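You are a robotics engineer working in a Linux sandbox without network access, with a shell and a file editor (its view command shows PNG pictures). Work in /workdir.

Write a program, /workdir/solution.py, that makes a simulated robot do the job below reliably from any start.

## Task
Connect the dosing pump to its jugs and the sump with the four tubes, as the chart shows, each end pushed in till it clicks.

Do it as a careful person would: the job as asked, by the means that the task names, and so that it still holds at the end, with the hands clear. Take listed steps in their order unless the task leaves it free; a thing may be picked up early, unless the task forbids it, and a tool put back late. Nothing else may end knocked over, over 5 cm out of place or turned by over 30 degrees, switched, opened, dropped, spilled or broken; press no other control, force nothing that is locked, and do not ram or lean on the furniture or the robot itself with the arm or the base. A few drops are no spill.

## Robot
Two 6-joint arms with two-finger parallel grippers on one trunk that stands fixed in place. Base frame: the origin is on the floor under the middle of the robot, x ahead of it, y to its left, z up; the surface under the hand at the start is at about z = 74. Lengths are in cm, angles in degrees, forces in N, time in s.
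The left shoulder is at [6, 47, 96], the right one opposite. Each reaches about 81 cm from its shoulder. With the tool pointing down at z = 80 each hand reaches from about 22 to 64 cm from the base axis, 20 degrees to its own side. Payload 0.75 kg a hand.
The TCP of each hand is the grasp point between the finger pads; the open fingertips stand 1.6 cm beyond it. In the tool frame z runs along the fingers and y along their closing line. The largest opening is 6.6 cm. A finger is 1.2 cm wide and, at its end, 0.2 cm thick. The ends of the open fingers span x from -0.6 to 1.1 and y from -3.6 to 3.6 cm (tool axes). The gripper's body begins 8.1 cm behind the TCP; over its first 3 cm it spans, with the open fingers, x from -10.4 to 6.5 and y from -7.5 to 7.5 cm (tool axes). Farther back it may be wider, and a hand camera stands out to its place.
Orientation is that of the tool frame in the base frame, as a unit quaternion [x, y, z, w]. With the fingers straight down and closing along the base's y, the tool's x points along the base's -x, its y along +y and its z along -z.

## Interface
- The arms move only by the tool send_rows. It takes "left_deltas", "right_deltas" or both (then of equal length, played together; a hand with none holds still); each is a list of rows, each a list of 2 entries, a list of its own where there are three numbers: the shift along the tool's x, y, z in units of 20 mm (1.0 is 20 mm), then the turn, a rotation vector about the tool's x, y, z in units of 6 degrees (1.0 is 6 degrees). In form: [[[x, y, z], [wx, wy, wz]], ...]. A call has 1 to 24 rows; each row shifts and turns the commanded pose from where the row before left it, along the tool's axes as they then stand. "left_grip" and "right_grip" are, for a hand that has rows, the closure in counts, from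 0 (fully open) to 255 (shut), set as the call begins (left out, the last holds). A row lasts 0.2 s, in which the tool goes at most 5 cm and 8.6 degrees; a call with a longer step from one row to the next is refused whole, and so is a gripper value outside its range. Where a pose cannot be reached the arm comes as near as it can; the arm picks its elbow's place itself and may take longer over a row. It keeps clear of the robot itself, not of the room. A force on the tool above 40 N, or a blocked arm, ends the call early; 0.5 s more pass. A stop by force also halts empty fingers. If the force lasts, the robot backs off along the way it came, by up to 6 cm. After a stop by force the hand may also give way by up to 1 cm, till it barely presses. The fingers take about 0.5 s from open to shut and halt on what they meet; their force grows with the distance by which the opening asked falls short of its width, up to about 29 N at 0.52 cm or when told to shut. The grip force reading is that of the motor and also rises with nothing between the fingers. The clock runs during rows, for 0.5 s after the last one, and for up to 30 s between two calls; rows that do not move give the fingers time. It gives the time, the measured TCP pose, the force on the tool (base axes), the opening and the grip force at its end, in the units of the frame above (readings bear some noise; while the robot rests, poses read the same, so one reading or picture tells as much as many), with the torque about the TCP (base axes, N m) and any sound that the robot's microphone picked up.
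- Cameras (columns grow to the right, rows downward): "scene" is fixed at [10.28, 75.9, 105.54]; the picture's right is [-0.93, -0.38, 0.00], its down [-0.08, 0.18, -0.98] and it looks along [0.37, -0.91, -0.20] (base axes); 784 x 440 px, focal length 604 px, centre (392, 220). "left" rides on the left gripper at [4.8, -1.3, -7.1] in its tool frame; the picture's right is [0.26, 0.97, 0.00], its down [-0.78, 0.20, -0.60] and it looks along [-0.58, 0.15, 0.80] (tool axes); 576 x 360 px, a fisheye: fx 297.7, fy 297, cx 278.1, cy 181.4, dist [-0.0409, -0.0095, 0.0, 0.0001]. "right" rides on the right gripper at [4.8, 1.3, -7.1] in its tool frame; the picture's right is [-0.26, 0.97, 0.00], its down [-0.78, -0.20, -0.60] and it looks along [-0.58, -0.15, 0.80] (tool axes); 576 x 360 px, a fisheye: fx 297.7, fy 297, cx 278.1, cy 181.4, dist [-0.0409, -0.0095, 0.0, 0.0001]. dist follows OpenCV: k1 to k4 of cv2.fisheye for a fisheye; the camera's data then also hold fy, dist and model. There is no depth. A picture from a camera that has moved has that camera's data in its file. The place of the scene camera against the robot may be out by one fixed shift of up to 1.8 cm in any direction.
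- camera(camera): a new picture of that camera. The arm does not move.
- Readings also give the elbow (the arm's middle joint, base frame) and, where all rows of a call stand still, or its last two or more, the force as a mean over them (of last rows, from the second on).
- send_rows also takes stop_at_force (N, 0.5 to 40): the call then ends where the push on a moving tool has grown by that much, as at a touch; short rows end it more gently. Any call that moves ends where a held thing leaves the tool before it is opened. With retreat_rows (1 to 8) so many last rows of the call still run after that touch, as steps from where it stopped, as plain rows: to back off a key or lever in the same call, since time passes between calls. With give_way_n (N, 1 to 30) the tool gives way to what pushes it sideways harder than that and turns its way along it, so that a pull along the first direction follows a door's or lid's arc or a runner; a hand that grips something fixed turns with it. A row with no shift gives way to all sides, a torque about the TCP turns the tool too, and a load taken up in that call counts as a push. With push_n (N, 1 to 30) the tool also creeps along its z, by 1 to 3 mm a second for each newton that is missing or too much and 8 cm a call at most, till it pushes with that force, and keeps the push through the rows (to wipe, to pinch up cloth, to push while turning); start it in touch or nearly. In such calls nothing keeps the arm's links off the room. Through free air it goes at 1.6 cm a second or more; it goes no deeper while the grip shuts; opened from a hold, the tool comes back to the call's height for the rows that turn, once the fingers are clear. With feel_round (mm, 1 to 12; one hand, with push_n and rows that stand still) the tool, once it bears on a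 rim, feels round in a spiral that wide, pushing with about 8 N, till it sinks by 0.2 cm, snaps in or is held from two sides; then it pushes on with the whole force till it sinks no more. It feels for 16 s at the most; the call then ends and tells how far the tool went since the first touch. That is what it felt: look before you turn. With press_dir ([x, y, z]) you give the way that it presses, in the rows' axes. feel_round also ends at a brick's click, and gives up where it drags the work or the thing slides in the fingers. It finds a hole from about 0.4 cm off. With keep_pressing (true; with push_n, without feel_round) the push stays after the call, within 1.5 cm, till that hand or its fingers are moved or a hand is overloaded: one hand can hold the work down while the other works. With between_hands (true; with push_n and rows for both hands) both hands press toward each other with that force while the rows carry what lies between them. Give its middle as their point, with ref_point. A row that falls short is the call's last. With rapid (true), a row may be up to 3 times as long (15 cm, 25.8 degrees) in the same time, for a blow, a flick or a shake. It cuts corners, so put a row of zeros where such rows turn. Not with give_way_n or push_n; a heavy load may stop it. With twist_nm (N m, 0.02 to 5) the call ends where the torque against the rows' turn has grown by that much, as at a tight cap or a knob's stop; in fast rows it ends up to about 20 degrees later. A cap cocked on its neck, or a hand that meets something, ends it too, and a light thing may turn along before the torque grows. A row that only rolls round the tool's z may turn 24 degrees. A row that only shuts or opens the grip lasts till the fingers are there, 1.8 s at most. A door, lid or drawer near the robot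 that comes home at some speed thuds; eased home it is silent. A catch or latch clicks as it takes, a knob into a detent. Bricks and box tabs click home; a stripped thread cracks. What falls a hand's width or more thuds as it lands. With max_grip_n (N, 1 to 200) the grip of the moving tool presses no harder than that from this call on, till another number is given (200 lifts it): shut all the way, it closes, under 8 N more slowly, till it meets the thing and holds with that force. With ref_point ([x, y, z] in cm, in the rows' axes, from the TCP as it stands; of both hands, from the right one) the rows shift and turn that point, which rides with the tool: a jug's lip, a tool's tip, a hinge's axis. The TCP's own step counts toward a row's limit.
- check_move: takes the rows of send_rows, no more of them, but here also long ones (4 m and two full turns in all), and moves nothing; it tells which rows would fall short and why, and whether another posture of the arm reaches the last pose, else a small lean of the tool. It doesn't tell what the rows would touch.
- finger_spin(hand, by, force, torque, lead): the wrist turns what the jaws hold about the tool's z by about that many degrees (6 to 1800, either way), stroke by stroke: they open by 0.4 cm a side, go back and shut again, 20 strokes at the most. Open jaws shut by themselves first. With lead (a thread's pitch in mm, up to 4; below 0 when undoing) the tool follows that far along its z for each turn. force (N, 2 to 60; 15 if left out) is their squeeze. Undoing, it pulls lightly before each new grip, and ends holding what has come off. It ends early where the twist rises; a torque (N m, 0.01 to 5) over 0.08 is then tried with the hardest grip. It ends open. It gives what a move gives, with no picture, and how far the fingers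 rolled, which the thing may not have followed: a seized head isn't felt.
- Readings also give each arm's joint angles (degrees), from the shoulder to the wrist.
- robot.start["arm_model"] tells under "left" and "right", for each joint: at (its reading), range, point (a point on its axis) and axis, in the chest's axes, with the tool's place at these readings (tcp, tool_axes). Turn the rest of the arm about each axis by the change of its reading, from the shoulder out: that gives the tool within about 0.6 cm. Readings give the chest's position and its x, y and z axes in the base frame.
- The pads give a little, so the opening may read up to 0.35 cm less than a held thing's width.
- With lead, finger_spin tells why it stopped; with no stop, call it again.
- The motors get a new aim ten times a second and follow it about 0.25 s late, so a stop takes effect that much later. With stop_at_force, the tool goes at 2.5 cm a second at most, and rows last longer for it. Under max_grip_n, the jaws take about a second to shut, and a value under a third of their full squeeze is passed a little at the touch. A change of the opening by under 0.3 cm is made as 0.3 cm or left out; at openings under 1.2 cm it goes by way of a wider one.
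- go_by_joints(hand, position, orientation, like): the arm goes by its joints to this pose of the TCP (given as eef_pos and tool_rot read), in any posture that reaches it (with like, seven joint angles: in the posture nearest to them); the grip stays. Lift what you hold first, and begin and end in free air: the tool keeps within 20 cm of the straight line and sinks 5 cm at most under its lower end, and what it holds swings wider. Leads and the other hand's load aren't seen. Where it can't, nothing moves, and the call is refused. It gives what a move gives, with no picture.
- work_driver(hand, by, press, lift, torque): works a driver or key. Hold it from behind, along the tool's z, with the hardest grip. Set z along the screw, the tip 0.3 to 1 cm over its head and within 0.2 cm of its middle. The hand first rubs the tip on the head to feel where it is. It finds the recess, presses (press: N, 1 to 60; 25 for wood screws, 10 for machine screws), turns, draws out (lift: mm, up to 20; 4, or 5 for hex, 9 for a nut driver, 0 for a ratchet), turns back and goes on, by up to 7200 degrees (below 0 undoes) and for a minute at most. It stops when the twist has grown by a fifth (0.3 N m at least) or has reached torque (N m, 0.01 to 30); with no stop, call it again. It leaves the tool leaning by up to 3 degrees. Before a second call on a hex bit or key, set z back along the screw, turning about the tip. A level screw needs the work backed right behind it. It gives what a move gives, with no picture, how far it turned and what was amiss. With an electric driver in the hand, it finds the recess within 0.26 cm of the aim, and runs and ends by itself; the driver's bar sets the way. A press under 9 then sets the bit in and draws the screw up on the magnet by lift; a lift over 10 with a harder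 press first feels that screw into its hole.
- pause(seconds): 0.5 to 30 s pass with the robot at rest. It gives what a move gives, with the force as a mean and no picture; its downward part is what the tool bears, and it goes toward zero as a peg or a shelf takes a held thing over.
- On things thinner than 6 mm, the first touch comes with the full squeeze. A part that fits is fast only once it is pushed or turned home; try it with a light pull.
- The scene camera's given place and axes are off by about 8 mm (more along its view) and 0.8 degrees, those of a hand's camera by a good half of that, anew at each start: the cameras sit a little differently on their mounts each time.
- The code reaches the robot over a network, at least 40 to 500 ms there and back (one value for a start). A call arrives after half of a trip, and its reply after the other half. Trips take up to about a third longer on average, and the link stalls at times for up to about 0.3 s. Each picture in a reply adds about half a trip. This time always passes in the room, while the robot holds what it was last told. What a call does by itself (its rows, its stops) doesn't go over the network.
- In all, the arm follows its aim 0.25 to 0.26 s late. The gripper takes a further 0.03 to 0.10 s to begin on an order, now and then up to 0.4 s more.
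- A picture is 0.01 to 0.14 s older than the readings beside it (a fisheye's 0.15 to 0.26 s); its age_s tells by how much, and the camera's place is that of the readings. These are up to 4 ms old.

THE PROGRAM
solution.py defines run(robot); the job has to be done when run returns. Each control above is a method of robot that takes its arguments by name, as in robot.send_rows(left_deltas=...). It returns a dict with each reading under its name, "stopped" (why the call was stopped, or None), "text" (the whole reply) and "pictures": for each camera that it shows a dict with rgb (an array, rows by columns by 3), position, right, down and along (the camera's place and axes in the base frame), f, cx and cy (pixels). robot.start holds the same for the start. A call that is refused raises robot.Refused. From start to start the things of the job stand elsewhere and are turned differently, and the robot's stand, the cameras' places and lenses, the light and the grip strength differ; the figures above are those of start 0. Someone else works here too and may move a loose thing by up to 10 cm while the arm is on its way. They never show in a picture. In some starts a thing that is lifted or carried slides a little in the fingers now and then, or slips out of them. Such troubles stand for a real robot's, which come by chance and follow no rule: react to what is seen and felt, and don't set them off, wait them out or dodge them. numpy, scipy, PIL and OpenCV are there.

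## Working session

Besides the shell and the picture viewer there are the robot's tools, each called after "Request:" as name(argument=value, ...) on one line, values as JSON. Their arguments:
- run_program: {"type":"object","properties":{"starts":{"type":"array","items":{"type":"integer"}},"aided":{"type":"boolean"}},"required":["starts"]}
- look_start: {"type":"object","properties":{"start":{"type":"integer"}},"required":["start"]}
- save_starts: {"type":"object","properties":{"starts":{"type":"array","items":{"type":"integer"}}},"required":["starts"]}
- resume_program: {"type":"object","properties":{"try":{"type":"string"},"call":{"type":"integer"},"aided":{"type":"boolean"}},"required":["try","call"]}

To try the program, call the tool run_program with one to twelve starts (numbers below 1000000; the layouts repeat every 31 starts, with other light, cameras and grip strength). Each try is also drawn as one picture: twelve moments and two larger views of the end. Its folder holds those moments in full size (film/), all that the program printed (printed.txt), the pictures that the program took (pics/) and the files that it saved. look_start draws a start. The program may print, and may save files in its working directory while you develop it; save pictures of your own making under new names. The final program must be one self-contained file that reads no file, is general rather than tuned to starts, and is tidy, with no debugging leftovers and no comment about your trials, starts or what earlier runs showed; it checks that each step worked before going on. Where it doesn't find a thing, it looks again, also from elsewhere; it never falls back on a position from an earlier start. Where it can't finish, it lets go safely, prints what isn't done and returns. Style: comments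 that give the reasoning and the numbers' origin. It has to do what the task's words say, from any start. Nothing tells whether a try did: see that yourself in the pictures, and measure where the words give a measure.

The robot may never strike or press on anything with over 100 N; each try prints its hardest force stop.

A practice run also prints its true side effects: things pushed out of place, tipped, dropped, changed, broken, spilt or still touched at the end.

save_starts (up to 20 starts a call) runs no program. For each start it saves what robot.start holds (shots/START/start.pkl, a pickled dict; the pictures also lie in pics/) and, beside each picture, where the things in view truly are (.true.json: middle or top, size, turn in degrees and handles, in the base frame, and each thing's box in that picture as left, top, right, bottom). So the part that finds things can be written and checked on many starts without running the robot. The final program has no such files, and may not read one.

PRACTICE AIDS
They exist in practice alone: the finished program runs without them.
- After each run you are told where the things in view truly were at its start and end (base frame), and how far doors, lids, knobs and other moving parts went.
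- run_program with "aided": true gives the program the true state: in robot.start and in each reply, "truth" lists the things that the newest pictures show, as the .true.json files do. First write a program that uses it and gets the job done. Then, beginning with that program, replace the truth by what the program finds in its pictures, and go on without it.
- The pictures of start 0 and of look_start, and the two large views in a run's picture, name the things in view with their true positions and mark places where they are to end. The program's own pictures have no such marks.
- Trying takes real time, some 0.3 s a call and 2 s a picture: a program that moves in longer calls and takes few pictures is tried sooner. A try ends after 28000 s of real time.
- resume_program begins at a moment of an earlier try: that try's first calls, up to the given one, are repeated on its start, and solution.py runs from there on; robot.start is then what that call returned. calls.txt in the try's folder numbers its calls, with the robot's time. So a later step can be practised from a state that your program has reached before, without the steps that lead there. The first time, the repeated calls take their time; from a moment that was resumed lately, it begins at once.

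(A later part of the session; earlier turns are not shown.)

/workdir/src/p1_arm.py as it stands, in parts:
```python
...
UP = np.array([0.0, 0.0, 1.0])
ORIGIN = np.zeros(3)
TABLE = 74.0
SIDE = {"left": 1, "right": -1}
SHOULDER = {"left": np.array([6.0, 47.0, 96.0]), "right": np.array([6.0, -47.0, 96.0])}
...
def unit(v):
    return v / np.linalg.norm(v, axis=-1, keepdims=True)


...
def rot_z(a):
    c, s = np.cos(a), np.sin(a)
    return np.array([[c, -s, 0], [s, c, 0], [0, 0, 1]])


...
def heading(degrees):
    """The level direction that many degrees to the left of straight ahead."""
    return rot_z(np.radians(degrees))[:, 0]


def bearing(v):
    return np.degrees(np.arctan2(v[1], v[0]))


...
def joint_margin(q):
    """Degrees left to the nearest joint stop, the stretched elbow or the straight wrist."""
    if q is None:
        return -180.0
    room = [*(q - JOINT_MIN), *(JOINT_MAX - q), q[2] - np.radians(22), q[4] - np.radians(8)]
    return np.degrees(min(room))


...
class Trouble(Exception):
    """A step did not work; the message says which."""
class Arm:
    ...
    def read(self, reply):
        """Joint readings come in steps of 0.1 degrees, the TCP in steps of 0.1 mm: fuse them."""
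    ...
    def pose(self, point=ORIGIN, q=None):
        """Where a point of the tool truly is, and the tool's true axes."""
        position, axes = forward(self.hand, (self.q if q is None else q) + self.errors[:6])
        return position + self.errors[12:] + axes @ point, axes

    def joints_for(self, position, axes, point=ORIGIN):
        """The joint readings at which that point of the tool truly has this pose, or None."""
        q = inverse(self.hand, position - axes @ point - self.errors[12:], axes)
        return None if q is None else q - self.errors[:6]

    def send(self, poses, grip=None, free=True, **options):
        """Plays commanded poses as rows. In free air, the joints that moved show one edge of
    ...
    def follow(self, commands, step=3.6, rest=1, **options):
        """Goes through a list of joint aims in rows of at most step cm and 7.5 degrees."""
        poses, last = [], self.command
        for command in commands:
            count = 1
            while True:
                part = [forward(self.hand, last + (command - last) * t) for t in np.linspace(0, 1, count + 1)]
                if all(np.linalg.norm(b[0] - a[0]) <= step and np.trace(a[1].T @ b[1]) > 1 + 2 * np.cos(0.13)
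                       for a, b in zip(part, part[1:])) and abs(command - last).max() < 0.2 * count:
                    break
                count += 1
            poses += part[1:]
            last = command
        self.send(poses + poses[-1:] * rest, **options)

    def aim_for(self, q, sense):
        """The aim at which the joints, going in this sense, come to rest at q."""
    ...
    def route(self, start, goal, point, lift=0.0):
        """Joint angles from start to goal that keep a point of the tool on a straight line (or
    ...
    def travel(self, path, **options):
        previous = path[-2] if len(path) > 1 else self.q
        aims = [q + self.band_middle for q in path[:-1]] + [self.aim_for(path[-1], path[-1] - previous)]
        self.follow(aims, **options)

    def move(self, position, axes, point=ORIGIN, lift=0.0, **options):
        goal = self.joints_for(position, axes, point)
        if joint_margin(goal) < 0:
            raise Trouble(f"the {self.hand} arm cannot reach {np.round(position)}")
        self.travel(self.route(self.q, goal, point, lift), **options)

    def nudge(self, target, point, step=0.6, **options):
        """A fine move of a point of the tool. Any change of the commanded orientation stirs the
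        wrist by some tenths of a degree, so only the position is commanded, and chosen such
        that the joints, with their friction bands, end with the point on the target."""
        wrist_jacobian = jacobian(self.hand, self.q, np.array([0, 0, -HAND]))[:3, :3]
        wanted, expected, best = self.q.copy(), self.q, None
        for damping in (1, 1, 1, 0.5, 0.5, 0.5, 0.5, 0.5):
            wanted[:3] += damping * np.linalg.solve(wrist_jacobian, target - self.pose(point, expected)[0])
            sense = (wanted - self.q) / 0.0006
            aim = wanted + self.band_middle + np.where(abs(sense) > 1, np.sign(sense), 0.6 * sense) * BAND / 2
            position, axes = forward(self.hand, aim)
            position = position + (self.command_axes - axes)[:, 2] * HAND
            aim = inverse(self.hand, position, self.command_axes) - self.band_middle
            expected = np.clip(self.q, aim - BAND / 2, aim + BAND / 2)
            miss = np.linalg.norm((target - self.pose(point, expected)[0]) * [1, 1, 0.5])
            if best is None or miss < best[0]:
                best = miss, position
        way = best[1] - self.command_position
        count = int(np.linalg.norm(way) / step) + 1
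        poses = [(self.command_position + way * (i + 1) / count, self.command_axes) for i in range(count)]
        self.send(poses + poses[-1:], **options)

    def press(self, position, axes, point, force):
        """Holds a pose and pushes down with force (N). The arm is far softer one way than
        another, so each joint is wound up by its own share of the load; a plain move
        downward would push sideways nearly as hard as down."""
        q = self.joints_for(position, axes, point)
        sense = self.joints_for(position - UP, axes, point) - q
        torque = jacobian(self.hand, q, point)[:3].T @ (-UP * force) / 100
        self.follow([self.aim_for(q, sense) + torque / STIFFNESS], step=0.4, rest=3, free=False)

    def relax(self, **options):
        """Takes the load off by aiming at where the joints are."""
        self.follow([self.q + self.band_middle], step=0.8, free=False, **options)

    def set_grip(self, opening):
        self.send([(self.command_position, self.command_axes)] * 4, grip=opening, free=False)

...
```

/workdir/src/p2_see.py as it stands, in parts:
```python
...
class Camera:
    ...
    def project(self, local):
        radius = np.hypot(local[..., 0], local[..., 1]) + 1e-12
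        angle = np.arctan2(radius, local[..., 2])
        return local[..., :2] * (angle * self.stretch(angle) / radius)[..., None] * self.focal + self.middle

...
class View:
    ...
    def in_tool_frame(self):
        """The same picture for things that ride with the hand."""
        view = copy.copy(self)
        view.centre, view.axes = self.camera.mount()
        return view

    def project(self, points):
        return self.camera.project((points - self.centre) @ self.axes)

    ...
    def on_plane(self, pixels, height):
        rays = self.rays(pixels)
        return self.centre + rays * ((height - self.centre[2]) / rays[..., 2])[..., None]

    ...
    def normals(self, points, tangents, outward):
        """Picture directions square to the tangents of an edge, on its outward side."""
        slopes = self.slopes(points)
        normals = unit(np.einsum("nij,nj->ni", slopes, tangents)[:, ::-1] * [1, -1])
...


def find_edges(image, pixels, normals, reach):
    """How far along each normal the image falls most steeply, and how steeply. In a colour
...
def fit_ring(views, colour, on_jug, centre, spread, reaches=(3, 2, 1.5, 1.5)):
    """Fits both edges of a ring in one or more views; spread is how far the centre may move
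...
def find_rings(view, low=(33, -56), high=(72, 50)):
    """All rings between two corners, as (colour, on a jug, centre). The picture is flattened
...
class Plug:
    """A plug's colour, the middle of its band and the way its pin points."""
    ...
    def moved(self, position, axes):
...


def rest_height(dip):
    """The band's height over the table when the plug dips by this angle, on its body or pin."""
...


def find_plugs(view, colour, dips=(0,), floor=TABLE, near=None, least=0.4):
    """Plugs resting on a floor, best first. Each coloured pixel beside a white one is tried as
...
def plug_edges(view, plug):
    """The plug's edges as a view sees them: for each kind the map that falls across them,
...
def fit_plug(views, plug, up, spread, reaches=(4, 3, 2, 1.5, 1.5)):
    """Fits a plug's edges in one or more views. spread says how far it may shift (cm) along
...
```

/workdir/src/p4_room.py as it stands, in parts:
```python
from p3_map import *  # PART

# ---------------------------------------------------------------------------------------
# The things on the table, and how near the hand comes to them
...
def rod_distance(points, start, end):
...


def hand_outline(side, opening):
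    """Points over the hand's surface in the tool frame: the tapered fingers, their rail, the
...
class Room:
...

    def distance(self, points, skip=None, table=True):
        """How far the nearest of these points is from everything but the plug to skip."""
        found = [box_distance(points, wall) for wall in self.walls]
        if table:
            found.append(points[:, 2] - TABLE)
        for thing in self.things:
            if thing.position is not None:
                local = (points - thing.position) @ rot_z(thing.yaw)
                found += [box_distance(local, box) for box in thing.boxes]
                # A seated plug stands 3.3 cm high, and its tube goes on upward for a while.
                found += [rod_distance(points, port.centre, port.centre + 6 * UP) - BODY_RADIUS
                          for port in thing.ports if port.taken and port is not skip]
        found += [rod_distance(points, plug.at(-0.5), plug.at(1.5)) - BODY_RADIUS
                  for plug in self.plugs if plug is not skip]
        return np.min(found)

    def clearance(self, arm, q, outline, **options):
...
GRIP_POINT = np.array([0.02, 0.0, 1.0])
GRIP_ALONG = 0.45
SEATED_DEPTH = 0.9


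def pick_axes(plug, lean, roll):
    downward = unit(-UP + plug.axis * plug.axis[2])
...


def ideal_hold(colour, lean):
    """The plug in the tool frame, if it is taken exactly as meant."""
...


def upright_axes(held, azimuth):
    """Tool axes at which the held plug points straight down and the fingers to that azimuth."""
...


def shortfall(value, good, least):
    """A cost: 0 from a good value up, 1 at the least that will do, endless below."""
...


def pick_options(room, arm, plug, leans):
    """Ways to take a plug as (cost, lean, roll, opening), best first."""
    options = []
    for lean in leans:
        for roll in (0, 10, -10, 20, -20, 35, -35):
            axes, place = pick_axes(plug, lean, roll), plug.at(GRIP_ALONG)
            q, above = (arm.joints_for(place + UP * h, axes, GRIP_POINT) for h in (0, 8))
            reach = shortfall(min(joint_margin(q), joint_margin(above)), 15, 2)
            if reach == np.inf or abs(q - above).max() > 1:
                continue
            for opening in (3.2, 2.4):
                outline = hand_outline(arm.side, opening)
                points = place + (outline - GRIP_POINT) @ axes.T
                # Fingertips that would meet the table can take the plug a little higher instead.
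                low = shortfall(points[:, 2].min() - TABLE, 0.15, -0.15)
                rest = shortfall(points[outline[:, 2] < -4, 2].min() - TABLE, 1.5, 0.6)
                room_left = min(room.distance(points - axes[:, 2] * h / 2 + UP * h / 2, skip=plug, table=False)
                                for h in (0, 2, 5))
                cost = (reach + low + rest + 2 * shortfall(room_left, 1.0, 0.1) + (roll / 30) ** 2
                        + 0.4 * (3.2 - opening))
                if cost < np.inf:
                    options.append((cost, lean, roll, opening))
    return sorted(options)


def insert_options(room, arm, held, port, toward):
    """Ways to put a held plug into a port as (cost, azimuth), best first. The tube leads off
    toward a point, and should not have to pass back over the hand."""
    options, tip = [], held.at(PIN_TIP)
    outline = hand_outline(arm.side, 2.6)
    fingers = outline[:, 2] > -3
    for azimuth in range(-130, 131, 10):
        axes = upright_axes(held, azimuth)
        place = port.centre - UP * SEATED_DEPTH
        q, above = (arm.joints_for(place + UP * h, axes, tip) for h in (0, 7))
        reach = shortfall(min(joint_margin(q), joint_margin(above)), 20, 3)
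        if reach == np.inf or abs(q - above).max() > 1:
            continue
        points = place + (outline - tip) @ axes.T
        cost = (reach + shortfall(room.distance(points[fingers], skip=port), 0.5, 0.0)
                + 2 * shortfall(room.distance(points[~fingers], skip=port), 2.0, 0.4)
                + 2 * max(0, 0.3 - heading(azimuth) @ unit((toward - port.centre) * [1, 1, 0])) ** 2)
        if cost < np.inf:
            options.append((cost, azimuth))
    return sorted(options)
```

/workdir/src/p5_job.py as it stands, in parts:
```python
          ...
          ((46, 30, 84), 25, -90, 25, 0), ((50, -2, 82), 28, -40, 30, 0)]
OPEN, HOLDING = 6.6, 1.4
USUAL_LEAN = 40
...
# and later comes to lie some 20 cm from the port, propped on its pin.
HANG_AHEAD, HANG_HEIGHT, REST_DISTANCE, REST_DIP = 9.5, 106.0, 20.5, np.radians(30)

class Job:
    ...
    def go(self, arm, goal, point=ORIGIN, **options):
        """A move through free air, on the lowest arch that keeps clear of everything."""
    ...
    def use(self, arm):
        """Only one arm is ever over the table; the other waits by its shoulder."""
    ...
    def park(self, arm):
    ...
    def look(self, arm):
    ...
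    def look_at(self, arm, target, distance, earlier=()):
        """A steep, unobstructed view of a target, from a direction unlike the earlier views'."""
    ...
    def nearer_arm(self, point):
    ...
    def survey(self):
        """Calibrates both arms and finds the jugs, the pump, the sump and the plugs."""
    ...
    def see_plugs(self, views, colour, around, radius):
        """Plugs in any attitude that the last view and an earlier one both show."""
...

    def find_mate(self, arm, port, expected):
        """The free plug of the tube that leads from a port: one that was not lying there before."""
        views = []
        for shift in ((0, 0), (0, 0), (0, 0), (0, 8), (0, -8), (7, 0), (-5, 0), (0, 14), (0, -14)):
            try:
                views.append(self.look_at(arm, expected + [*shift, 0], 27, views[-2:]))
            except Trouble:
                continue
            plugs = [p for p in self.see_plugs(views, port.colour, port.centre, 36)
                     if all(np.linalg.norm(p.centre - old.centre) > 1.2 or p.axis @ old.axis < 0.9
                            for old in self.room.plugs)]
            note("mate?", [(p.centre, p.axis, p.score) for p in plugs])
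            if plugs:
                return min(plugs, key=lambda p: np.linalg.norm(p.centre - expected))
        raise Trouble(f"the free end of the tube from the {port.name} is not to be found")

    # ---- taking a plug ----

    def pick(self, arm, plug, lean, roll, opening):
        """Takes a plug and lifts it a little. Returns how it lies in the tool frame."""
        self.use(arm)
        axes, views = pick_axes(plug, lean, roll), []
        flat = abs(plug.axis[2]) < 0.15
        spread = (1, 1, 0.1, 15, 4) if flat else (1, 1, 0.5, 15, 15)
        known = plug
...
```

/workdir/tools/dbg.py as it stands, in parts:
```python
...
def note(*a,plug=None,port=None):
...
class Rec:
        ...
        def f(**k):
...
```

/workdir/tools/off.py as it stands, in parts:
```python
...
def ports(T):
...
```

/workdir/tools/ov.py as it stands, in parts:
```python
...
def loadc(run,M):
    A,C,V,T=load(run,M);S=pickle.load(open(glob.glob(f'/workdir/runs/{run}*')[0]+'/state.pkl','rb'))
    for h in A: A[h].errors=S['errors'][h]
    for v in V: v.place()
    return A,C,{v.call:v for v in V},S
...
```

View /workdir/v/a.png

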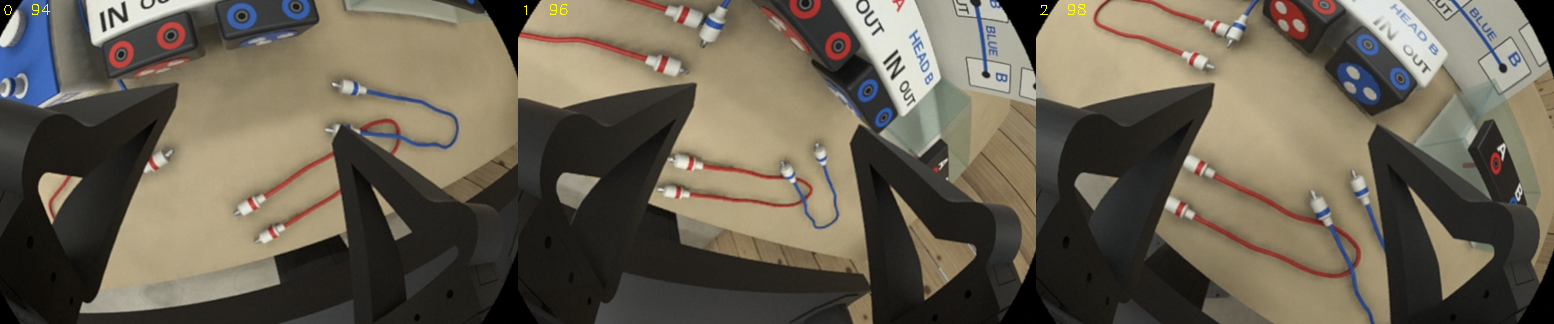

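```bash
cd /workdir; python3 - <<'E'
s=open('src/p1_arm.py').read()
s=s.replace('''        """Holds a pose and pushes down with force (N). The arm is far softer one way than''','''        """Holds a pose and pushes with a force (N, mostly down). The arm is far softer one way than''')
s=s.replace("[:3].T @ (-UP * force) / 100","[:3].T @ force / 100")
s=s.replace('''    def nudge(self, target, point, step=0.6, **options):''','''    def nudge(self, target, point, step=0.6, rest=1, **options):''')
s=s.replace("        self.send(poses + poses[-1:], **options)\n\n    def press","        self.send(poses + poses[-1:] * rest, **options)\n\n    def press")
open('src/p1_arm.py','w').write(s)

s=open('src/p4_room.py').read()
s=s.replace('''    def distance(self, points, skip=None, table=True):
        """How far the nearest of these points is from everything but the plug to skip."""''','''    def distance(self, points, skip=None, table=True, loose=True):
        """How far the nearest of these points is from everything but the plug to skip."""''')
s=s.replace('''        found += [rod_distance(points, plug.at(-0.5), plug.at(1.5)) - BODY_RADIUS
                  for plug in self.plugs if plug is not skip]
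        return np.min(found)
''','''        return min(np.min(found), self.plug_distance(points, skip) if loose else np.inf)

    def plug_distance(self, points, skip=None):
        return min((rod_distance(points, plug.at(-0.3), plug.at(1.3)).min() - BODY_RADIUS
                    for plug in self.plugs if plug is not skip), default=np.inf)
''')
s=s.replace('''                room_left = min(room.distance(points - axes[:, 2] * h / 2 + UP * h / 2, skip=plug, table=False)
                                for h in (0, 2, 5))
                cost = (reach + low + rest + 2 * shortfall(room_left, 1.0, 0.1) + (roll / 30) ** 2
                        + 0.4 * (3.2 - opening))
''','''                # Another loose plug may be brushed aside by a fingertip, if there is no better way.
                swept = np.vstack([points + UP * h for h in (0, 1, 4)])
                cost = (reach + low + rest + 2 * shortfall(room.distance(swept, table=False, loose=False), 1.2, 0.2)
                        + 6 * shortfall(room.plug_distance(swept, plug), 0.6, -0.4) + (roll / 30) ** 2
                        + 0.4 * (3.2 - opening))
''')
s=s.replace("for opening in (3.2, 2.4):","for opening in (3.2, 2.3):")
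s=s.replace('''def pick_options(''','''class Hold:
    """How a plug lies in the fingers, in the tool frame, kept up to date from the pictures."""

    def __init__(self, arm, expected, view):
        self.arm, self.plug, self.views, self.edges = arm, expected, [], None
        self.update(view)

    @property
    def tip(self):
        return self.plug.at(PIN_TIP)

    def band_edges(self, view):
        """Where the band's edges are, in pixels from the model's. They show even in deep
        shadow, and any slide or swing of the plug moves them."""
        found = []
        for image, points, tangents, outward in plug_edges(view, self.plug)[:2]:
            offset, steepness = find_edges(image, view.project(points), view.normals(points, tangents, outward)[0], 5)
            found.append(np.where(steepness > 1.5, offset, 99)[1:-1])
        return np.array(found)

    def update(self, view):
        """The first fit, against the plain table, is the best: it stays while the plug does."""
        if abs(self.arm.opening - HELD_WIDTH) > 0.3:
            raise Trouble("the plug is not in the fingers")
        view = view.in_tool_frame()
        if self.edges is not None:
            change = abs(np.median(self.band_edges(view) - self.edges, axis=1)).max()
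            note("hold change", change)  # DEBUG
            if change > 1.0:
                self.views = []
            elif not self.views:
                return
        first = self.edges is None
        self.views.append(view)
        # It may slide along the pads and swing between them, but hardly toward either.
        fits = [fit_plug(self.views, self.plug, np.array([0, 1.0, 0]), (0.5, 0.4, 0.08, 10, 2), reaches)
                for reaches in ((5, 3, 2, 1.5, 1.5), (16, 12, 8, 5, 3, 2, 1.5, 1.5))]
        self.plug = fits[1] if fits[1].score > fits[0].score + 0.05 else fits[0]
        note("held", self.plug.centre, self.plug.axis, [f.score for f in fits], plug=self.plug.moved(*self.arm.pose()))  # DEBUG
        if self.plug.score < 0.4:
            raise Trouble("the plug lies askew in the fingers")
        self.edges = self.band_edges(view)
        if first:
            self.views = []


def pick_options(''')
s=s.replace("GRIP_ALONG = 0.45\nSEATED_DEPTH = 0.9\n","GRIP_ALONG = 0.45\nHELD_WIDTH, SEATED_DEPTH = 1.38, 0.9\n")
s=s.replace("from p3_map import *  # PART\n","from p3_map import *  # PART\nfrom dbg import note  # DEBUG\n")
open('src/p4_room.py','w').write(s)

s=open('src/p5_job.py').read()
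a=s.index("    # ---- taking a plug ----")
s=s[:a]+'''    # ---- taking a plug and laying it down ----

    def pick(self, arm, plug, lean, roll, opening):
        """Takes a plug and lifts it a little. Returns how it lies in the fingers."""
        self.use(arm)
        known, views = plug, []
        self.room.plugs = [p for p in self.room.plugs if p is not known]
        spread = (1, 1, 0.1, 15, 4) if abs(plug.axis[2]) < 0.15 else (1, 1, 0.5, 15, 15)
        for height in (11, 5):
            goal = arm.joints_for(plug.at(GRIP_ALONG) + UP * height, pick_axes(plug, lean, roll), GRIP_POINT)
            if joint_margin(goal) < 0:
                continue
            self.go(arm, goal, GRIP_POINT, grip=OPEN if height > 6 else opening, rest=2)
            views.append(self.look(arm))
            if len(views) == 1:
                dip = np.arcsin(-plug.axis[2])
                seen = find_plugs(views[0], plug.colour, [np.degrees(dip)], plug.centre[2] - rest_height(dip),
                                  (plug.centre, 2.5), 0.25)
                if not seen:
                    raise Trouble("the plug is no longer where it was")
                plug = min(seen, key=lambda p: np.linalg.norm(p.centre - known.centre))
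            plug = fit_plug(views, plug, UP, spread)
            note("pick view", plug.centre - known.centre, plug.axis, plug.score, plug=plug)  # DEBUG
            if plug.score < 0.45 or plug.axis @ known.axis < 0.9:
                raise Trouble("the plug does not look as it did")
        axes, place = pick_axes(plug, lean, roll), plug.at(GRIP_ALONG)
        lowest = (place + (hand_outline(arm.side, opening) - GRIP_POINT) @ axes.T)[:, 2].min()
        place = place + UP * max(0, TABLE + 0.12 - lowest)
        arm.move(place + UP * 2.5, axes, GRIP_POINT)
        for height in (1.3, 0.5, 0, 0):
            arm.nudge(place + UP * height, GRIP_POINT, free=height > 0)
        position, now = arm.pose()
        held = plug.moved(-now.T @ position, now.T)
        arm.set_grip(0)
        # The pads close on the plug's sides, which centres it and squares it between them.
        held = Plug(plug.colour, held.centre * [1, 0, 1], unit(held.axis * [1, 0, 1]))
        note("closed", arm.opening, held.centre, held.axis)  # DEBUG
        arm.move(place + UP * 4, axes, GRIP_POINT)
        return Hold(arm, held, self.look(arm))

    def let_go(self, arm):
        """Opens just enough to clear the plug and draws the fingers back along their length."""
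        arm.relax()
        arm.set_grip(2.6)
        position, axes = arm.pose()
        for way in (-axes[:, 2] * 3, -axes[:, 2] * 9):
            goal = arm.joints_for(position + way, axes)
            if joint_margin(goal) > 0:
                arm.travel(arm.route(arm.q, goal, ORIGIN), step=1.5)

    def lay_down(self, arm, held, port, anchor):
        """Lays the held plug on the table, in the open, where the usual grasp can take it to a
        port. If its tube is in a port already, that is the anchor."""
        now = held.moved(*arm.pose())
        lean = np.degrees(np.arcsin(held.axis[2]))
        spots = []
        for x in range(28, 44, 3):
            for y in np.arange(-12, 13, 3) + np.clip(now.centre[1], -26, 26):
                for swing in range(0, 360, 30):
                    laid = Plug(held.colour, np.array([x, y, TABLE + BODY_RADIUS]), heading(bearing(now.axis) + swing))
                    cost = np.linalg.norm((laid.centre - now.centre)[:2]) / 15 - laid.axis @ now.axis
                    if anchor is not None:
                        span = (laid.centre - anchor) * [1, 1, 0]
                        cost += shortfall(-np.linalg.norm(span), -18, -25) - 2 * laid.axis @ unit(span)
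                    spots.append((cost, laid))
        options = []
        for cost, laid in sorted(spots, key=lambda spot: spot[0])[:250]:
            cost += 2 * shortfall(self.room.distance(np.array([laid.at(-1), laid.at(2)]), table=False), 4, 1.5)
            if cost == np.inf or any(cost > option[0] for option in options):
                continue
            puts = pick_options(self.room, arm, laid, [np.clip(lean, -15, 42)])
            if puts:
                ways = self.ways_to_connect(laid, port, anchor, [USUAL_LEAN])
                options.append((cost + puts[0][0] + (ways[0][0] if ways else 9), laid, puts[0][1:3]))
        if not options:
            raise Trouble("there is no room to lay the plug down")
        _, laid, grasp = min(options, key=lambda option: option[0])
        note("lay down", laid.centre, laid.axis, grasp)  # DEBUG
        axes = pick_axes(laid, *grasp)
        self.go(arm, arm.joints_for(laid.centre + UP * 3, axes, held.centre), held.centre, step=2)
        arm.move(laid.centre + UP * 0.5, axes, held.centre, step=1)
        self.let_go(arm)
        return laid.centre

    # ---- putting a plug into a port ----

    def rest_place(self, first, second):
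        """Where a tube's free end should come to lie once the other is in the first port: in
        the open, where some arm can take it and bring it to the second port."""
        options = []
        for direction in map(heading, range(100, 261, 10)):
            centre = first.centre + direction * REST_DISTANCE
            centre[2] = TABLE + rest_height(REST_DIP)
            mate = Plug(first.colour, centre, direction * np.cos(REST_DIP) - UP * np.sin(REST_DIP))
            ways = self.ways_to_connect(mate, second, first.centre, [USUAL_LEAN])
            crowding = (max(0, 11 - self.room.distance(centre[None] + UP, table=False, loose=False)) / 3) ** 2
            crowding += (max(0, 6 - self.room.plug_distance(centre[None])) / 4) ** 2 + (max(0, 31 - centre[0]) / 3) ** 2
            options.append((min(ways[0][0] if ways else 9, 9) + crowding
                            + (np.linalg.norm(centre - second.centre) / 24) ** 4, tuple(centre)))
        return np.array(min(options)[1])

    def ways_to_connect(self, plug, port, toward, leans):
        """Ways to take a plug to a port as (cost, arm, (lean, roll, opening)), best first."""
        ways = []
        for arm in self.arms:
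            for lean in leans:
                picks = pick_options(self.room, arm, plug, [lean])
                puts = picks and insert_options(self.room, arm, ideal_hold(plug.colour, lean), port, toward)
                if puts:
                    ways.append((picks[0][0] + puts[0][0] + ((lean - USUAL_LEAN) / 12) ** 2, arm, picks[0][1:]))
        return sorted(ways, key=lambda way: way[0])

    def lay_out_mate(self, arm, hold, rest):
        """Lifts the whole tube by the held plug and lowers it again so that its free end is set
        down at its place of rest, where it stays while the held one goes on."""
        position, axes = arm.pose(GRIP_POINT)
        over = rest + axes @ hold.plug.axis * HANG_BEHIND
        over[2] = HANG_HEIGHT
        while joint_margin(arm.joints_for(over, axes, GRIP_POINT)) < 3 and over[0] > 20:
            over[:2] += unit(SHOULDER[arm.hand] - over)[:2]
        goal = arm.joints_for(position + UP * 12, axes, GRIP_POINT)
        if joint_margin(goal) > 0:
            self.go(arm, goal, GRIP_POINT)
        arm.move(over, axes, GRIP_POINT, step=2, rest=6)
        note("hanging", over, rest, axes @ hold.plug.axis)  # DEBUG
        over[2] = 93
        arm.move(over, axes, GRIP_POINT, step=1.5)

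    def see_port(self, view, port, centre, search):
        """The port's ring in a close view, which measures it from the same place as the pin."""
        on_jug = port.thing.kind == "jug"
        if search:
            seen = [view.on_plane(view.project(c), port.thing.top)
                    for *look, c in find_rings(view, centre[:2] - 4, centre[:2] + 4) if look == [port.colour, on_jug]]
            centre = next((c for c in seen if np.linalg.norm(c - centre) < 1.5), centre)
        centre, share = fit_ring([view], port.colour, on_jug, centre, (0.3, 0.3, 0.15), (6, 4, 2, 2, 1.5))
        note("ring", centre - port.centre, share)  # DEBUG
        if share < 0.4:
            raise Trouble(f"the {port.name} is not where it was")
        return centre

    def insert(self, arm, hold, port, toward):
        """Brings the pin over the hole by sight and presses the plug home."""
        options = insert_options(self.room, arm, hold.plug, port, toward)
        if not options:
            raise Trouble(f"the plug cannot be put into the {port.name} as it is held")
        azimuth, centre = options[0][1], port.centre
        ahead = heading(azimuth)
        note("insert", port.name, arm.hand, azimuth)  # DEBUG
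        # The camera sees the ring only from behind or from very near, just beyond the pin.
        self.go(arm, arm.joints_for(centre + UP * 7 - ahead * 3, upright_axes(hold.plug, azimuth), hold.tip), hold.tip,
                step=2.5)
        for back, height in ((3, 3.5), (0, 1.8)):
            arm.move(centre + UP * height - ahead * back, upright_axes(hold.plug, azimuth), hold.tip, step=1.5, rest=2)
            view = self.look(arm)
            hold.update(view)
            centre = self.see_port(view, port, centre, back > 0)
        # The pictures tell least along the line of sight, so further attempts vary that.
        for offset, limit in ((0, 20), (-0.15, 23), (0.15, 23), (0, 27), (-0.25, 27), (0.25, 27)):
            if (arm.pose()[1] @ hold.plug.axis)[2] > -np.cos(np.radians(3)):
                arm.move(centre + UP * 1.8, upright_axes(hold.plug, azimuth), hold.tip, step=1)
            for height in (1.2, 0.8):
                arm.nudge(centre + UP * height, hold.tip, rest=2)
            view = self.look(arm)
            hold.update(view)
            centre = self.see_port(view, port, centre, False)
            for height in (0.5, 0.25, 0.1, -0.1):
                arm.nudge(centre + ahead * offset + UP * height, hold.tip, free=height > 0.2)
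            note("at", offset, arm.pose(hold.tip)[0] - centre, arm.pose()[1] @ hold.plug.axis)  # DEBUG
            if self.press_home(arm, hold.tip, port, centre + ahead * offset, limit):
                return
            arm.relax()
            arm.nudge(centre + UP * 0.6, hold.tip, free=False)
        raise Trouble(f"the plug does not go into the {port.name}")

    def press_home(self, arm, tip, port, centre, limit):
        """Presses ever harder till the click. False if the pin stands on the rim or jams."""
        axes, push = arm.pose()[1], -UP
        if port.thing.kind == "pump":
            # The pump's ports stand 1.5 cm out over its foot and 10 cm above it: a push that
            # leans backward by about that ratio does not tip it.
            push = push + 0.15 * rot_z(port.thing.yaw)[:, 0]
        for force in [4, 6] + list(range(8, limit + 1, 3)):
            arm.press(np.r_[centre[:2], arm.pose(tip)[0][2] - 0.15], axes, tip, push * force)
            miss = arm.pose(tip)[0] - centre
            note("press", force, miss, arm.force, arm.heard)  # DEBUG
            if "snap" in arm.heard:
                return True
            if force >= 8 and (miss[2] > -0.25 or miss[2] < -1.5 or np.linalg.norm(miss[:2]) > 0.3):
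                break
        return False

    # ---- one tube ----

    def attach(self, port, find, anchor=None, second=None):
        """Gets one of the plugs that find() gives into a port, with fresh looks after a mishap."""
        around = None
        for attempt in range(6):
            arm = hold = None
            try:
                plugs = find(around)
                toward = anchor
                if second:
                    everything, self.room.plugs = self.room.plugs, [p for p in self.room.plugs if p not in plugs]
                    toward, self.room.plugs = self.rest_place(port, second), everything
                ways = [(*way, plug) for plug in plugs for way in self.ways_to_connect(plug, port, toward, (40, 33, 47))]
                # A plug that lies too near something is taken with steeper fingers and laid in the open.
                detours = [(4 + option[0], arm, option[1:], plug) for plug in plugs for arm in self.arms
                           for option in pick_options(self.room, arm, plug, (40, 30, 20, 10, 0, -10))[:1]]
                if not ways + detours:
                    raise Trouble(f"no {port.colour} plug can be taken")
                way = min(ways + detours, key=lambda w: w[0])
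                _, arm, grasp, plug = way
                direct = any(way is w for w in ways)
                note("way", port.name, way[0], arm.hand, grasp, direct, plug.centre, plug.axis)  # DEBUG
                around = plug.centre
                hold = self.pick(arm, plug, *grasp)
                if not direct:
                    around = self.lay_down(arm, hold.plug, port, anchor)
                    continue
                if second:
                    self.room.plugs = [p for p in self.room.plugs if p not in plugs]
                    self.lay_out_mate(arm, hold, toward)
                    around = toward
                self.insert(arm, hold, port, toward)
                port.taken = True
                self.let_go(arm)
                return toward
            except Trouble as trouble:
                note("TROUBLE", trouble)  # DEBUG
                raise
        raise Trouble(f"no plug could be put into the {port.name}")

    def connect(self, first, second):
        side = SIDE["left"] if first.thing.kind == "jug" else SIDE["right"]
        pair = sorted((p for p in self.room.plugs if p.colour == first.colour), key=lambda p: p.axis[1] * side)[:2]

        def free_tube(around):
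            if around is None:
                return pair
            self.room.plugs = [p for p in self.room.plugs if p not in pair]
            pair[:] = self.find_new(self.nearer_arm(around), first.colour, around)
            self.room.plugs += pair
            return pair

        rest = self.attach(first, free_tube, second=second)

        def mate(around):
            around = rest if around is None else around
            return self.find_new(self.nearer_arm(around), first.colour, around)[:1]

        self.attach(second, mate, anchor=first.centre)


def run(robot):
    job = Job(robot)
    job.survey()
    room = job.room
    a_in, a_out, b_in, b_out = room.pump.ports
    for first, second in ((room.buffer.ports[0], b_in), (room.calcium.ports[0], a_in),
                          (room.sump.ports[0], a_out), (room.sump.ports[1], b_out)):
        job.connect(first, second)
    for arm in job.arms:
        job.park(arm)
'''
a=s.index("    def find_mate(");b=s.index("    # ---- taking a plug and")
s=s[:a]+'''    def find_new(self, arm, colour, expected):
        """Plugs near a place that were not lying there before, the nearest first."""
        views = []
        for shift in ((0, 0), (0, 0), (0, 0), (0, 8), (0, -8), (7, 0), (-5, 0), (0, 14), (0, -14)):
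            try:
                views.append(self.look_at(arm, expected + [*shift, 0], 27, views[-2:]))
            except Trouble:
                continue
            plugs = [p for p in self.see_plugs(views, colour, expected, 30)
                     if all(np.linalg.norm(p.centre - old.centre) > 1.2 or p.axis @ old.axis < 0.9
                            for old in self.room.plugs)]
            note("new?", [(p.centre, p.axis, p.score) for p in plugs])  # DEBUG
            if plugs:
                return sorted(plugs, key=lambda p: np.linalg.norm(p.centre - expected))
        raise Trouble(f"the {colour} plug is not to be found")

'''+s[b:]
s=s.replace("OPEN, HOLDING = 6.6, 1.4","OPEN = 6.6").replace("HANG_AHEAD, HANG_HEIGHT, REST_DISTANCE, REST_DIP = 9.5, 106.0, 20.5,","HANG_BEHIND, HANG_HEIGHT, REST_DISTANCE, REST_DIP = 6.0, 107.0, 20.5,")
open('src/p5_job.py','w').write(s)
s=open('src/p4_room.py').read()
s=s.replace('''                + 2 * shortfall(room.distance(points[~fingers], skip=port), 2.0, 0.4)
                + 2 * max(0, 0.3 - heading(azimuth) @ unit((toward - port.centre) * [1, 1, 0])) ** 2)
''','''                + 2 * shortfall(room.distance(points[~fingers], skip=port), 2.0, 0.4))
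        if toward is not None:
            cost += 2 * max(0, 0.3 - heading(azimuth) @ unit((toward - port.centre) * [1, 1, 0])) ** 2
''')
open('src/p4_room.py','w').write(s)
E
cd tools; python3 - <<'E'
from lay import *
import p5_job as M
E
```

```text
(no output)
```

Request:
run_program(starts=[19,4,13,27], aided=true)

```text
start 19: the program ran to its end; ended at 385 s after 186 calls; force stops 0; side effects: none; picture: runs/021_start19/film.png
truly, at the start (base frame, cm): red dosing tube middle [36.5, 18.1, 74.7]; red tube plug middle [37.6, 6.7, 74.8], turned -72.0 degrees; red tube plug middle [41.8, 7.7, 74.8], turned -163.0 degrees; blue dosing tube middle [34.1, 15.0, 74.4]; blue tube plug middle [28.3, 5.2, 74.8], turned 164.0 degrees; blue tube plug middle [33.4, 2.8, 74.8], turned 7.0 degrees; red dosing tube middle [30.7, -23.4, 74.4]; red tube plug middle [31.2, -11.7, 74.8], turned -12.0 degrees; red tube plug middle [35.7, -12.8, 74.8], turned 155.0 degrees; blue dosing tube middle [39.3, -11.7, 74.3]; blue tube plug middle [39.5, 0.2, 74.8], turned 162.0 degrees; blue tube plug middle [43.9, -1.1, 74.8], turned -16.0 degrees; buffer jug middle [52.9, 22.2, 79.9], turned -88.0 degrees; calcium jug middle [50.9, 33.1, 79.9], turned -86.0 degrees; nano sump middle [56.7, -18.5, 79.3], turned -93.0 degrees; twin dosing pump middle [53.8, 4.5, 78.0], turned -89.0 degrees
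truly, at the end (base frame, cm): red dosing tube middle [55.4, 27.8, 89.5]; blue dosing tube middle [49.0, 14.9, 85.9]; blue tube plug middle [50.3, 1.8, 83.2], turned 132.0 degrees; red dosing tube middle [30.7, -23.4, 74.4]; red tube plug middle [31.2, -11.7, 74.8], turned -12.0 degrees; red tube plug middle [35.7, -12.8, 74.8], turned 155.0 degrees; blue dosing tube middle [39.3, -11.7, 74.3]; blue tube plug middle [39.5, 0.2, 74.8], turned 162.0 degrees; blue tube plug middle [43.9, -1.1, 74.8], turned -16.0 degrees; twin dosing pump middle [53.8, 4.5, 78.0], turned -89.0 degrees; buffer jug middle [52.9, 22.2, 79.9], turned -88.0 degrees; nano sump middle [56.7, -18.5, 79.3], turned -93.0 degrees; calcium jug middle [50.9, 33.1, 79.9], turned -86.0 degrees; tubing chart middle [78.3, 14.5, 87.3], turned -83.0 degrees
EXC 187 Trouble('the red plug is not to be found')
calls 187 taken 3 t 459 cpu 15

start 4: the program ran to its end; ended at 300 s after 174 calls; force stops 0; side effects: none; picture: runs/021_start4/film.png
truly, at the start (base frame, cm): red dosing tube middle [35.8, 27.4, 74.4]; red tube plug middle [36.5, 15.8, 74.8], turned 17.0 degrees; red tube plug middle [41.0, 16.9, 74.8], turned -168.0 degrees; blue dosing tube middle [28.0, 33.3, 74.4]; blue tube plug middle [28.1, 21.6, 74.8], turned -170.0 degrees; blue tube plug middle [32.6, 22.5, 74.8], turned 14.0 degrees; red dosing tube middle [29.2, -3.6, 74.4]; red tube plug middle [24.0, 6.9, 74.8], turned 17.0 degrees; red tube plug middle [28.5, 8.1, 74.8], turned -167.0 degrees; blue dosing tube middle [31.5, -15.7, 74.5]; blue tube plug middle [33.6, -4.1, 74.8], turned -109.0 degrees; blue tube plug middle [38.1, -6.1, 74.8], turned 155.0 degrees; calcium jug middle [50.5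, 34.1, 79.9], turned -93.0 degrees; buffer jug middle [51.7, 22.4, 79.9], turned -93.0 degrees; nano sump middle [51.3, -19.3, 79.3], turned -97.0 degrees; twin dosing pump middle [50.2, 6.2, 78.0], turned -93.0 degrees
truly, at the end (base frame, cm): red dosing tube middle [45.1, 30.5, 83.1]; red tube plug middle [47.5, 34.3, 85.7], turned 73.0 degrees; red tube plug middle [44.0, 17.4, 75.0], turned 24.0 degrees; blue dosing tube middle [47.4, 16.8, 87.2]; blue tube plug middle [46.6, 3.6, 83.2], turned -172.0 degrees; blue tube plug middle [48.7, 22.5, 85.8], turned 121.0 degrees; red dosing tube middle [29.2, -3.6, 74.4]; red tube plug middle [24.0, 6.9, 74.8], turned 17.0 degrees; red tube plug middle [28.5, 8.1, 74.8], turned -167.0 degrees; blue dosing tube middle [31.5, -15.7, 74.5]; blue tube plug middle [33.6, -4.1, 74.8], turned -109.0 degrees; blue tube plug middle [38.1, -6.1, 74.8], turned 155.0 degrees; twin dosing pump middle [50.2, 6.2, 78.0], turned -93.0 degrees; buffer jug middle [51.7, 22.4, 79.9], turned -93.0 degrees; calcium jug middle [50.5, 34.1, 79.9], turned -93.0 degrees; tubing chart middle [71.1, 4.1, 87.3], turned -94.0 degrees
EXC 175 Trouble('no red plug can be taken')
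calls 175 taken 3 t 375 cpu 14

start 13: the program ran to its end; ended at 334 s after 197 calls; force stops 0; side effects: none; picture: runs/021_start13/film.png
truly, at the start (base frame, cm): red dosing tube middle [46.0, 13.4, 74.4]; red tube plug middle [44.6, 1.8, 74.8], turned 7.0 degrees; red tube plug middle [49.2, 2.2, 74.8], turned -178.0 degrees; blue dosing tube middle [37.4, 16.6, 74.4]; blue tube plug middle [35.0, 5.1, 74.8], turned 178.0 degrees; blue tube plug middle [39.6, 5.1, 74.8], turned 2.0 degrees; red dosing tube middle [30.7, -22.0, 74.5]; red tube plug middle [30.9, -10.2, 74.8], turned -13.0 degrees; red tube plug middle [36.7, -11.8, 74.8], turned -106.0 degrees; blue dosing tube middle [36.4, -13.5, 74.4]; blue tube plug middle [34.9, -1.9, 74.8], turned 173.0 degrees; blue tube plug middle [39.5, -2.2, 74.8], turned 3.0 degrees; buffer jug middle [56.7, 16.1, 79.9], turned -100.0 degrees; calcium jug middle [58.0, 28.4, 79.9], turned -87.0 degrees; twin dosing pump middle [58.8, -0.7, 78.0], turned -95.0 degrees; nano sump middle [54.6, -22.3, 79.3], turned -90.0 degrees
truly, at the end (base frame, cm): red dosing tube middle [53.9, 29.5, 81.9]; red tube plug middle [55.1, 28.3, 85.7], turned 92.0 degrees; red tube plug middle [50.5, 16.9, 74.9], turned -8.0 degrees; blue dosing tube middle [54.1, 10.3, 87.4]; blue tube plug middle [55.1, -3.1, 83.2], turned 146.0 degrees; blue tube plug middle [53.8, 16.6, 85.8], turned 114.0 degrees; red dosing tube middle [30.7, -22.0, 74.5]; red tube plug middle [30.9, -10.2, 74.8], turned -13.0 degrees; red tube plug middle [36.7, -11.8, 74.8], turned -106.0 degrees; blue dosing tube middle [36.4, -13.5, 74.4]; blue tube plug middle [34.9, -1.9, 74.8], turned 173.0 degrees; blue tube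 plug middle [39.5, -2.2, 74.8], turned 3.0 degrees; calcium jug middle [58.0, 28.4, 79.9], turned -87.0 degrees; buffer jug middle [56.7, 16.1, 79.9], turned -99.0 degrees; twin dosing pump middle [58.8, -0.7, 78.0], turned -95.0 degrees; tubing chart middle [78.9, 8.5, 87.3], turned -84.0 degrees
EXC 198 Trouble('no red plug can be taken')
calls 198 taken 3 t 449 cpu 14

start 27: the program ran to its end; ended at 163 s after 91 calls; force stops 0; side effects: dose b jug plug is still touched; picture: runs/021_start27/film.png
truly, at the start (base frame, cm): red dosing tube middle [39.8, 7.1, 74.4]; red tube plug middle [38.0, -4.4, 74.8], turned 5.0 degrees; red tube plug middle [42.6, -4.2, 74.8], turned -180.0 degrees; blue dosing tube middle [29.6, 14.0, 74.4]; blue tube plug middle [25.1, 3.2, 74.8], turned 167.0 degrees; blue tube plug middle [29.6, 2.3, 74.8], turned -9.0 degrees; red dosing tube middle [26.8, -33.4, 74.4]; red tube plug middle [26.7, -21.7, 74.8], turned -9.0 degrees; red tube plug middle [31.2, -22.6, 74.8], turned 167.0 degrees; blue dosing tube middle [38.0, -19.5, 74.4]; blue tube plug middle [29.6, -11.4, 74.8], turned -147.0 degrees; blue tube plug middle [33.4, -8.8, 74.8], turned 38.0 degrees; nano sump middle [52.0, -26.7, 79.3], turned -86.0 degrees; buffer jug middle [48.3, 12.0, 79.9], turned -85.0 degrees; twin dosing pump middle [51.1, -4.0, 78.0], turned -91.0 degrees; calcium jug middle [48.7, 25.2, 79.9], turned -102.0 degrees
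truly, at the end (base frame, cm): red dosing tube middle [39.5, 7.1, 74.3]; red tube plug middle [38.1, -4.4, 74.8], turned 2.0 degrees; red tube plug middle [42.6, -4.2, 74.8], turned -174.0 degrees; blue dosing tube middle [41.8, 8.7, 84.1]; blue tube plug middle [45.2, 12.1, 87.0], turned 110.0 degrees; blue tube plug middle [36.4, -4.1, 75.1], turned 41.0 degrees; red dosing tube middle [26.8, -33.4, 74.4]; red tube plug middle [26.7, -21.7, 74.8], turned -9.0 degrees; red tube plug middle [31.2, -22.6, 74.8], turned 167.0 degrees; blue dosing tube middle [38.0, -19.5, 74.4]; blue tube plug middle [29.6, -11.4, 74.8], turned -147.0 degrees; blue tube plug middle [33.4, -8.8, 74.8], turned 34.0 degrees; buffer jug middle [47.7, 12.2, 80.5], turned -87.0 degrees; calcium jug middle [48.7, 25.2, 79.9], turned -102.0 degrees; twin dosing pump middle [51.1, -4.0, 78.0], turned -91.0 degrees; tubing chart middle [72.4, -16.4, 87.3], turned -84.0 degrees
EXC 92 Trouble('the buffer jug is not where it was')
calls 92 taken 0 t 196 cpu 13
```

```bash
cd /workdir; cat > tools/nt.py <<'E'
"""nt.py RUN [from] [to]: compact notes"""
import sys,glob,re
for run in sys.argv[1].split(','):
  lo=int(sys.argv[2]) if len(sys.argv)>2 else 0;hi=int(sys.argv[3]) if len(sys.argv)>3 else 9999
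  out=[];pr=[];print('##',run)
  for l in open(glob.glob(f'/workdir/runs/{run}*')[0]+'/notes.txt'):
    w=l.split()
    if not w or not w[0].isdigit(): continue
    if not lo<=int(w[0])<=hi: continue
    if w[1]=='press':
        m=re.findall(r'-?\d+\.\d+',l);pr.append('%s:%s%s'%(w[2],m[2].replace('-0',''),'!' if 'snap' in l else ''));xy=m[:2];continue
    if pr: print('   press',' '.join(pr),'xy',*xy);pr=[]
    if w[1] in('survey','pick','closed','ring','EXC') and len(sys.argv)<4: continue
    if w[1]=='hold' and float(w[3])<.7: continue
    if w[1]=='new?' and w[2]=='()': continue
    print(l.strip()[:170].replace('0.','.'))
E
python3 tools/nt.py 021_start19,021_start27; python3 tools/nt.py 021_start4,021_start13 | grep -v "held\| at "
```

```text
## 021_start19
50 way buffer jug .15 left (40 0 3.20) True [33.30 3.29 74.72] [-.16 -.99 -.00]
63 held [-.35 -.01 .75] [.77 .00 .64] (.77 .79) err[-.24 -.05 -.15]
65 hanging [3.37 5.99 107.00] [31.80 11.80 75.48] [-.24 -.97 -.06]
66 insert buffer jug left -90
79 at 0 [-.11 -.03 -.09] [-.01 -.00 -1.00]
   press 4:.31 6:.41 8:.52 11:.62 14:.94 17:-1.10! xy 0.02 -0.08
93 new? (([36.18 18.75 75.42] [-.71 -.60 -.36] .85))
93 way pump B in 1.31 left (33 10 3.20) True [36.18 18.75 75.42] [-.71 -.60 -.36]
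107 held [-.34 -.01 .84] [.85 -.01 .52] (.77 .76) err[-.39 -.05 -.08]
107 insert pump B in left 10
119 at 0 [-.04 -.01 -.04] [-.01 .01 -1.00]
   press 4:.26 6:.44 8:.53 11:.58 14:.63 17:.69 20:-1.18! xy 0.02 -0.02
130 way calcium jug .29 left (40 0 3.20) True [41.37 8.18 74.72] [.35 -.94 -.00]
143 held [-.40 -.03 .67] [.77 .02 .64] (.79 .80) err[-.24 .05 -.07]
145 hanging [38.73 9.29 107.00] [37.27 15.10 75.48] [.24 -.97 -.07]
146 insert calcium jug left -100
159 at 0 [.03 .09 -.13] [-.01 -.00 -1.00]
   press 4:.33 6:.48 8:.55 11:.64 14:-1.05! xy 0.07 0.04
186 TROUBLE the red plug is not to be found
## 021_start27
50 way buffer jug .00 left (40 0 3.20) True [24.76 3.53 74.73] [-.15 -.99 -.01]
63 held [-.44 .02 .83] [.80 -.00 .60] (.80 .80) err[-.41 -.22 -.14]
65 hanging [3.54 -1.16 107.00] [31.79 -4.29 75.48] [-.21 -.98 -.02]
66 insert buffer jug left -70
79 at 0 [-.04 .05 -.14] [.01 -.00 -1.00]
   press 4:.36 6:.46 8:.52 11:.55 14:.61 17:.70 20:.72 xy 0.04 0.03
91 hold change 1.36
91 held [-.43 -.01 .65] [.67 .02 .75] (.55 .56) err[-.43 -.44 .10]
91 TROUBLE the buffer jug is not where it was
## 021_start4
50 way buffer jug .00 left (40 0 3.20) True [33.03 23.41 74.77] [.20 -.98 .00]
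66 hanging [37.34 1.34 107.00] [36.11 7.21 75.48] [.20 -.98 -.05]
67 insert buffer jug left -60
   press 4:.28 6:.44 8:.53 11:.57 14:.61 17:-1.03! xy -0.01 0.01
97 new? (([38.03 2.04 76.45] [-.69 -.42 -.59] .66))
97 way pump B in .34 left (40 10 3.20) True [38.03 2.04 76.45] [-.69 -.42 -.59]
110 insert pump B in left 10
   press 4:.26 6:.40 8:.49 11:.53 14:.56 17:.98! xy -0.07 -0.02
132 way calcium jug .00 left (40 0 3.20) True [36.91 16.60 74.78] [.31 -.95 -.00]
146 hanging [36.33 13.08 107.00] [34.88 18.90 75.48] [.24 -.97 -.05]
147 insert calcium jug left -110
   press 4:.36 6:.48 8:.51 11:.61 14:.67 17:-1.07! xy -0.05 -0.04
174 new? (([44.51 18.36 74.86] [.04 -.96 -.28] .94))
174 TROUBLE no red plug can be taken
## 021_start13
50 way buffer jug .01 left (40 0 3.20) True [39.92 6.06 74.70] [.10 -.99 -.00]
65 hanging [38.20 -2.05 107.00] [38.25 3.95 75.48] [-.01 -1.00 -.03]
66 insert buffer jug left -70
   press 4:.20 6:.20 8:.20 xy 0.04 0.03
   press 4:.13 6:.14 8:.14 xy 0.06 0.01
   press 4:.36 6:.50 8:.55 11:.60 14:.69 17:.75 20:-1.11! xy 0.05 0.01
119 new? (([44.35 11.09 75.81] [-.47 -.63 -.62] .76))
119 way pump B in 1.09 left (40 10 3.20) True [44.35 11.09 75.81] [-.47 -.63 -.62]
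132 insert pump B in left -10
   press 4:.33 6:.47 8:.53 11:.55 14:.62 17:.91! xy 0.08 -0.03
154 way calcium jug 1.18 left (33 0 3.20) True [44.93 2.85 74.70] [.17 -.98 .00]
169 hanging [39.75 9.60 107.00] [39.41 15.58 75.48] [.06 -1.00 -.05]
170 insert calcium jug left -90
   press 4:.33 6:.48 8:.52 11:.60 14:.65 17:-1.06! xy 0.02 -0.04
197 new? (([5.80 18.02 74.91] [-.20 -.97 -.17] .82))
197 TROUBLE no red plug can be taken
```

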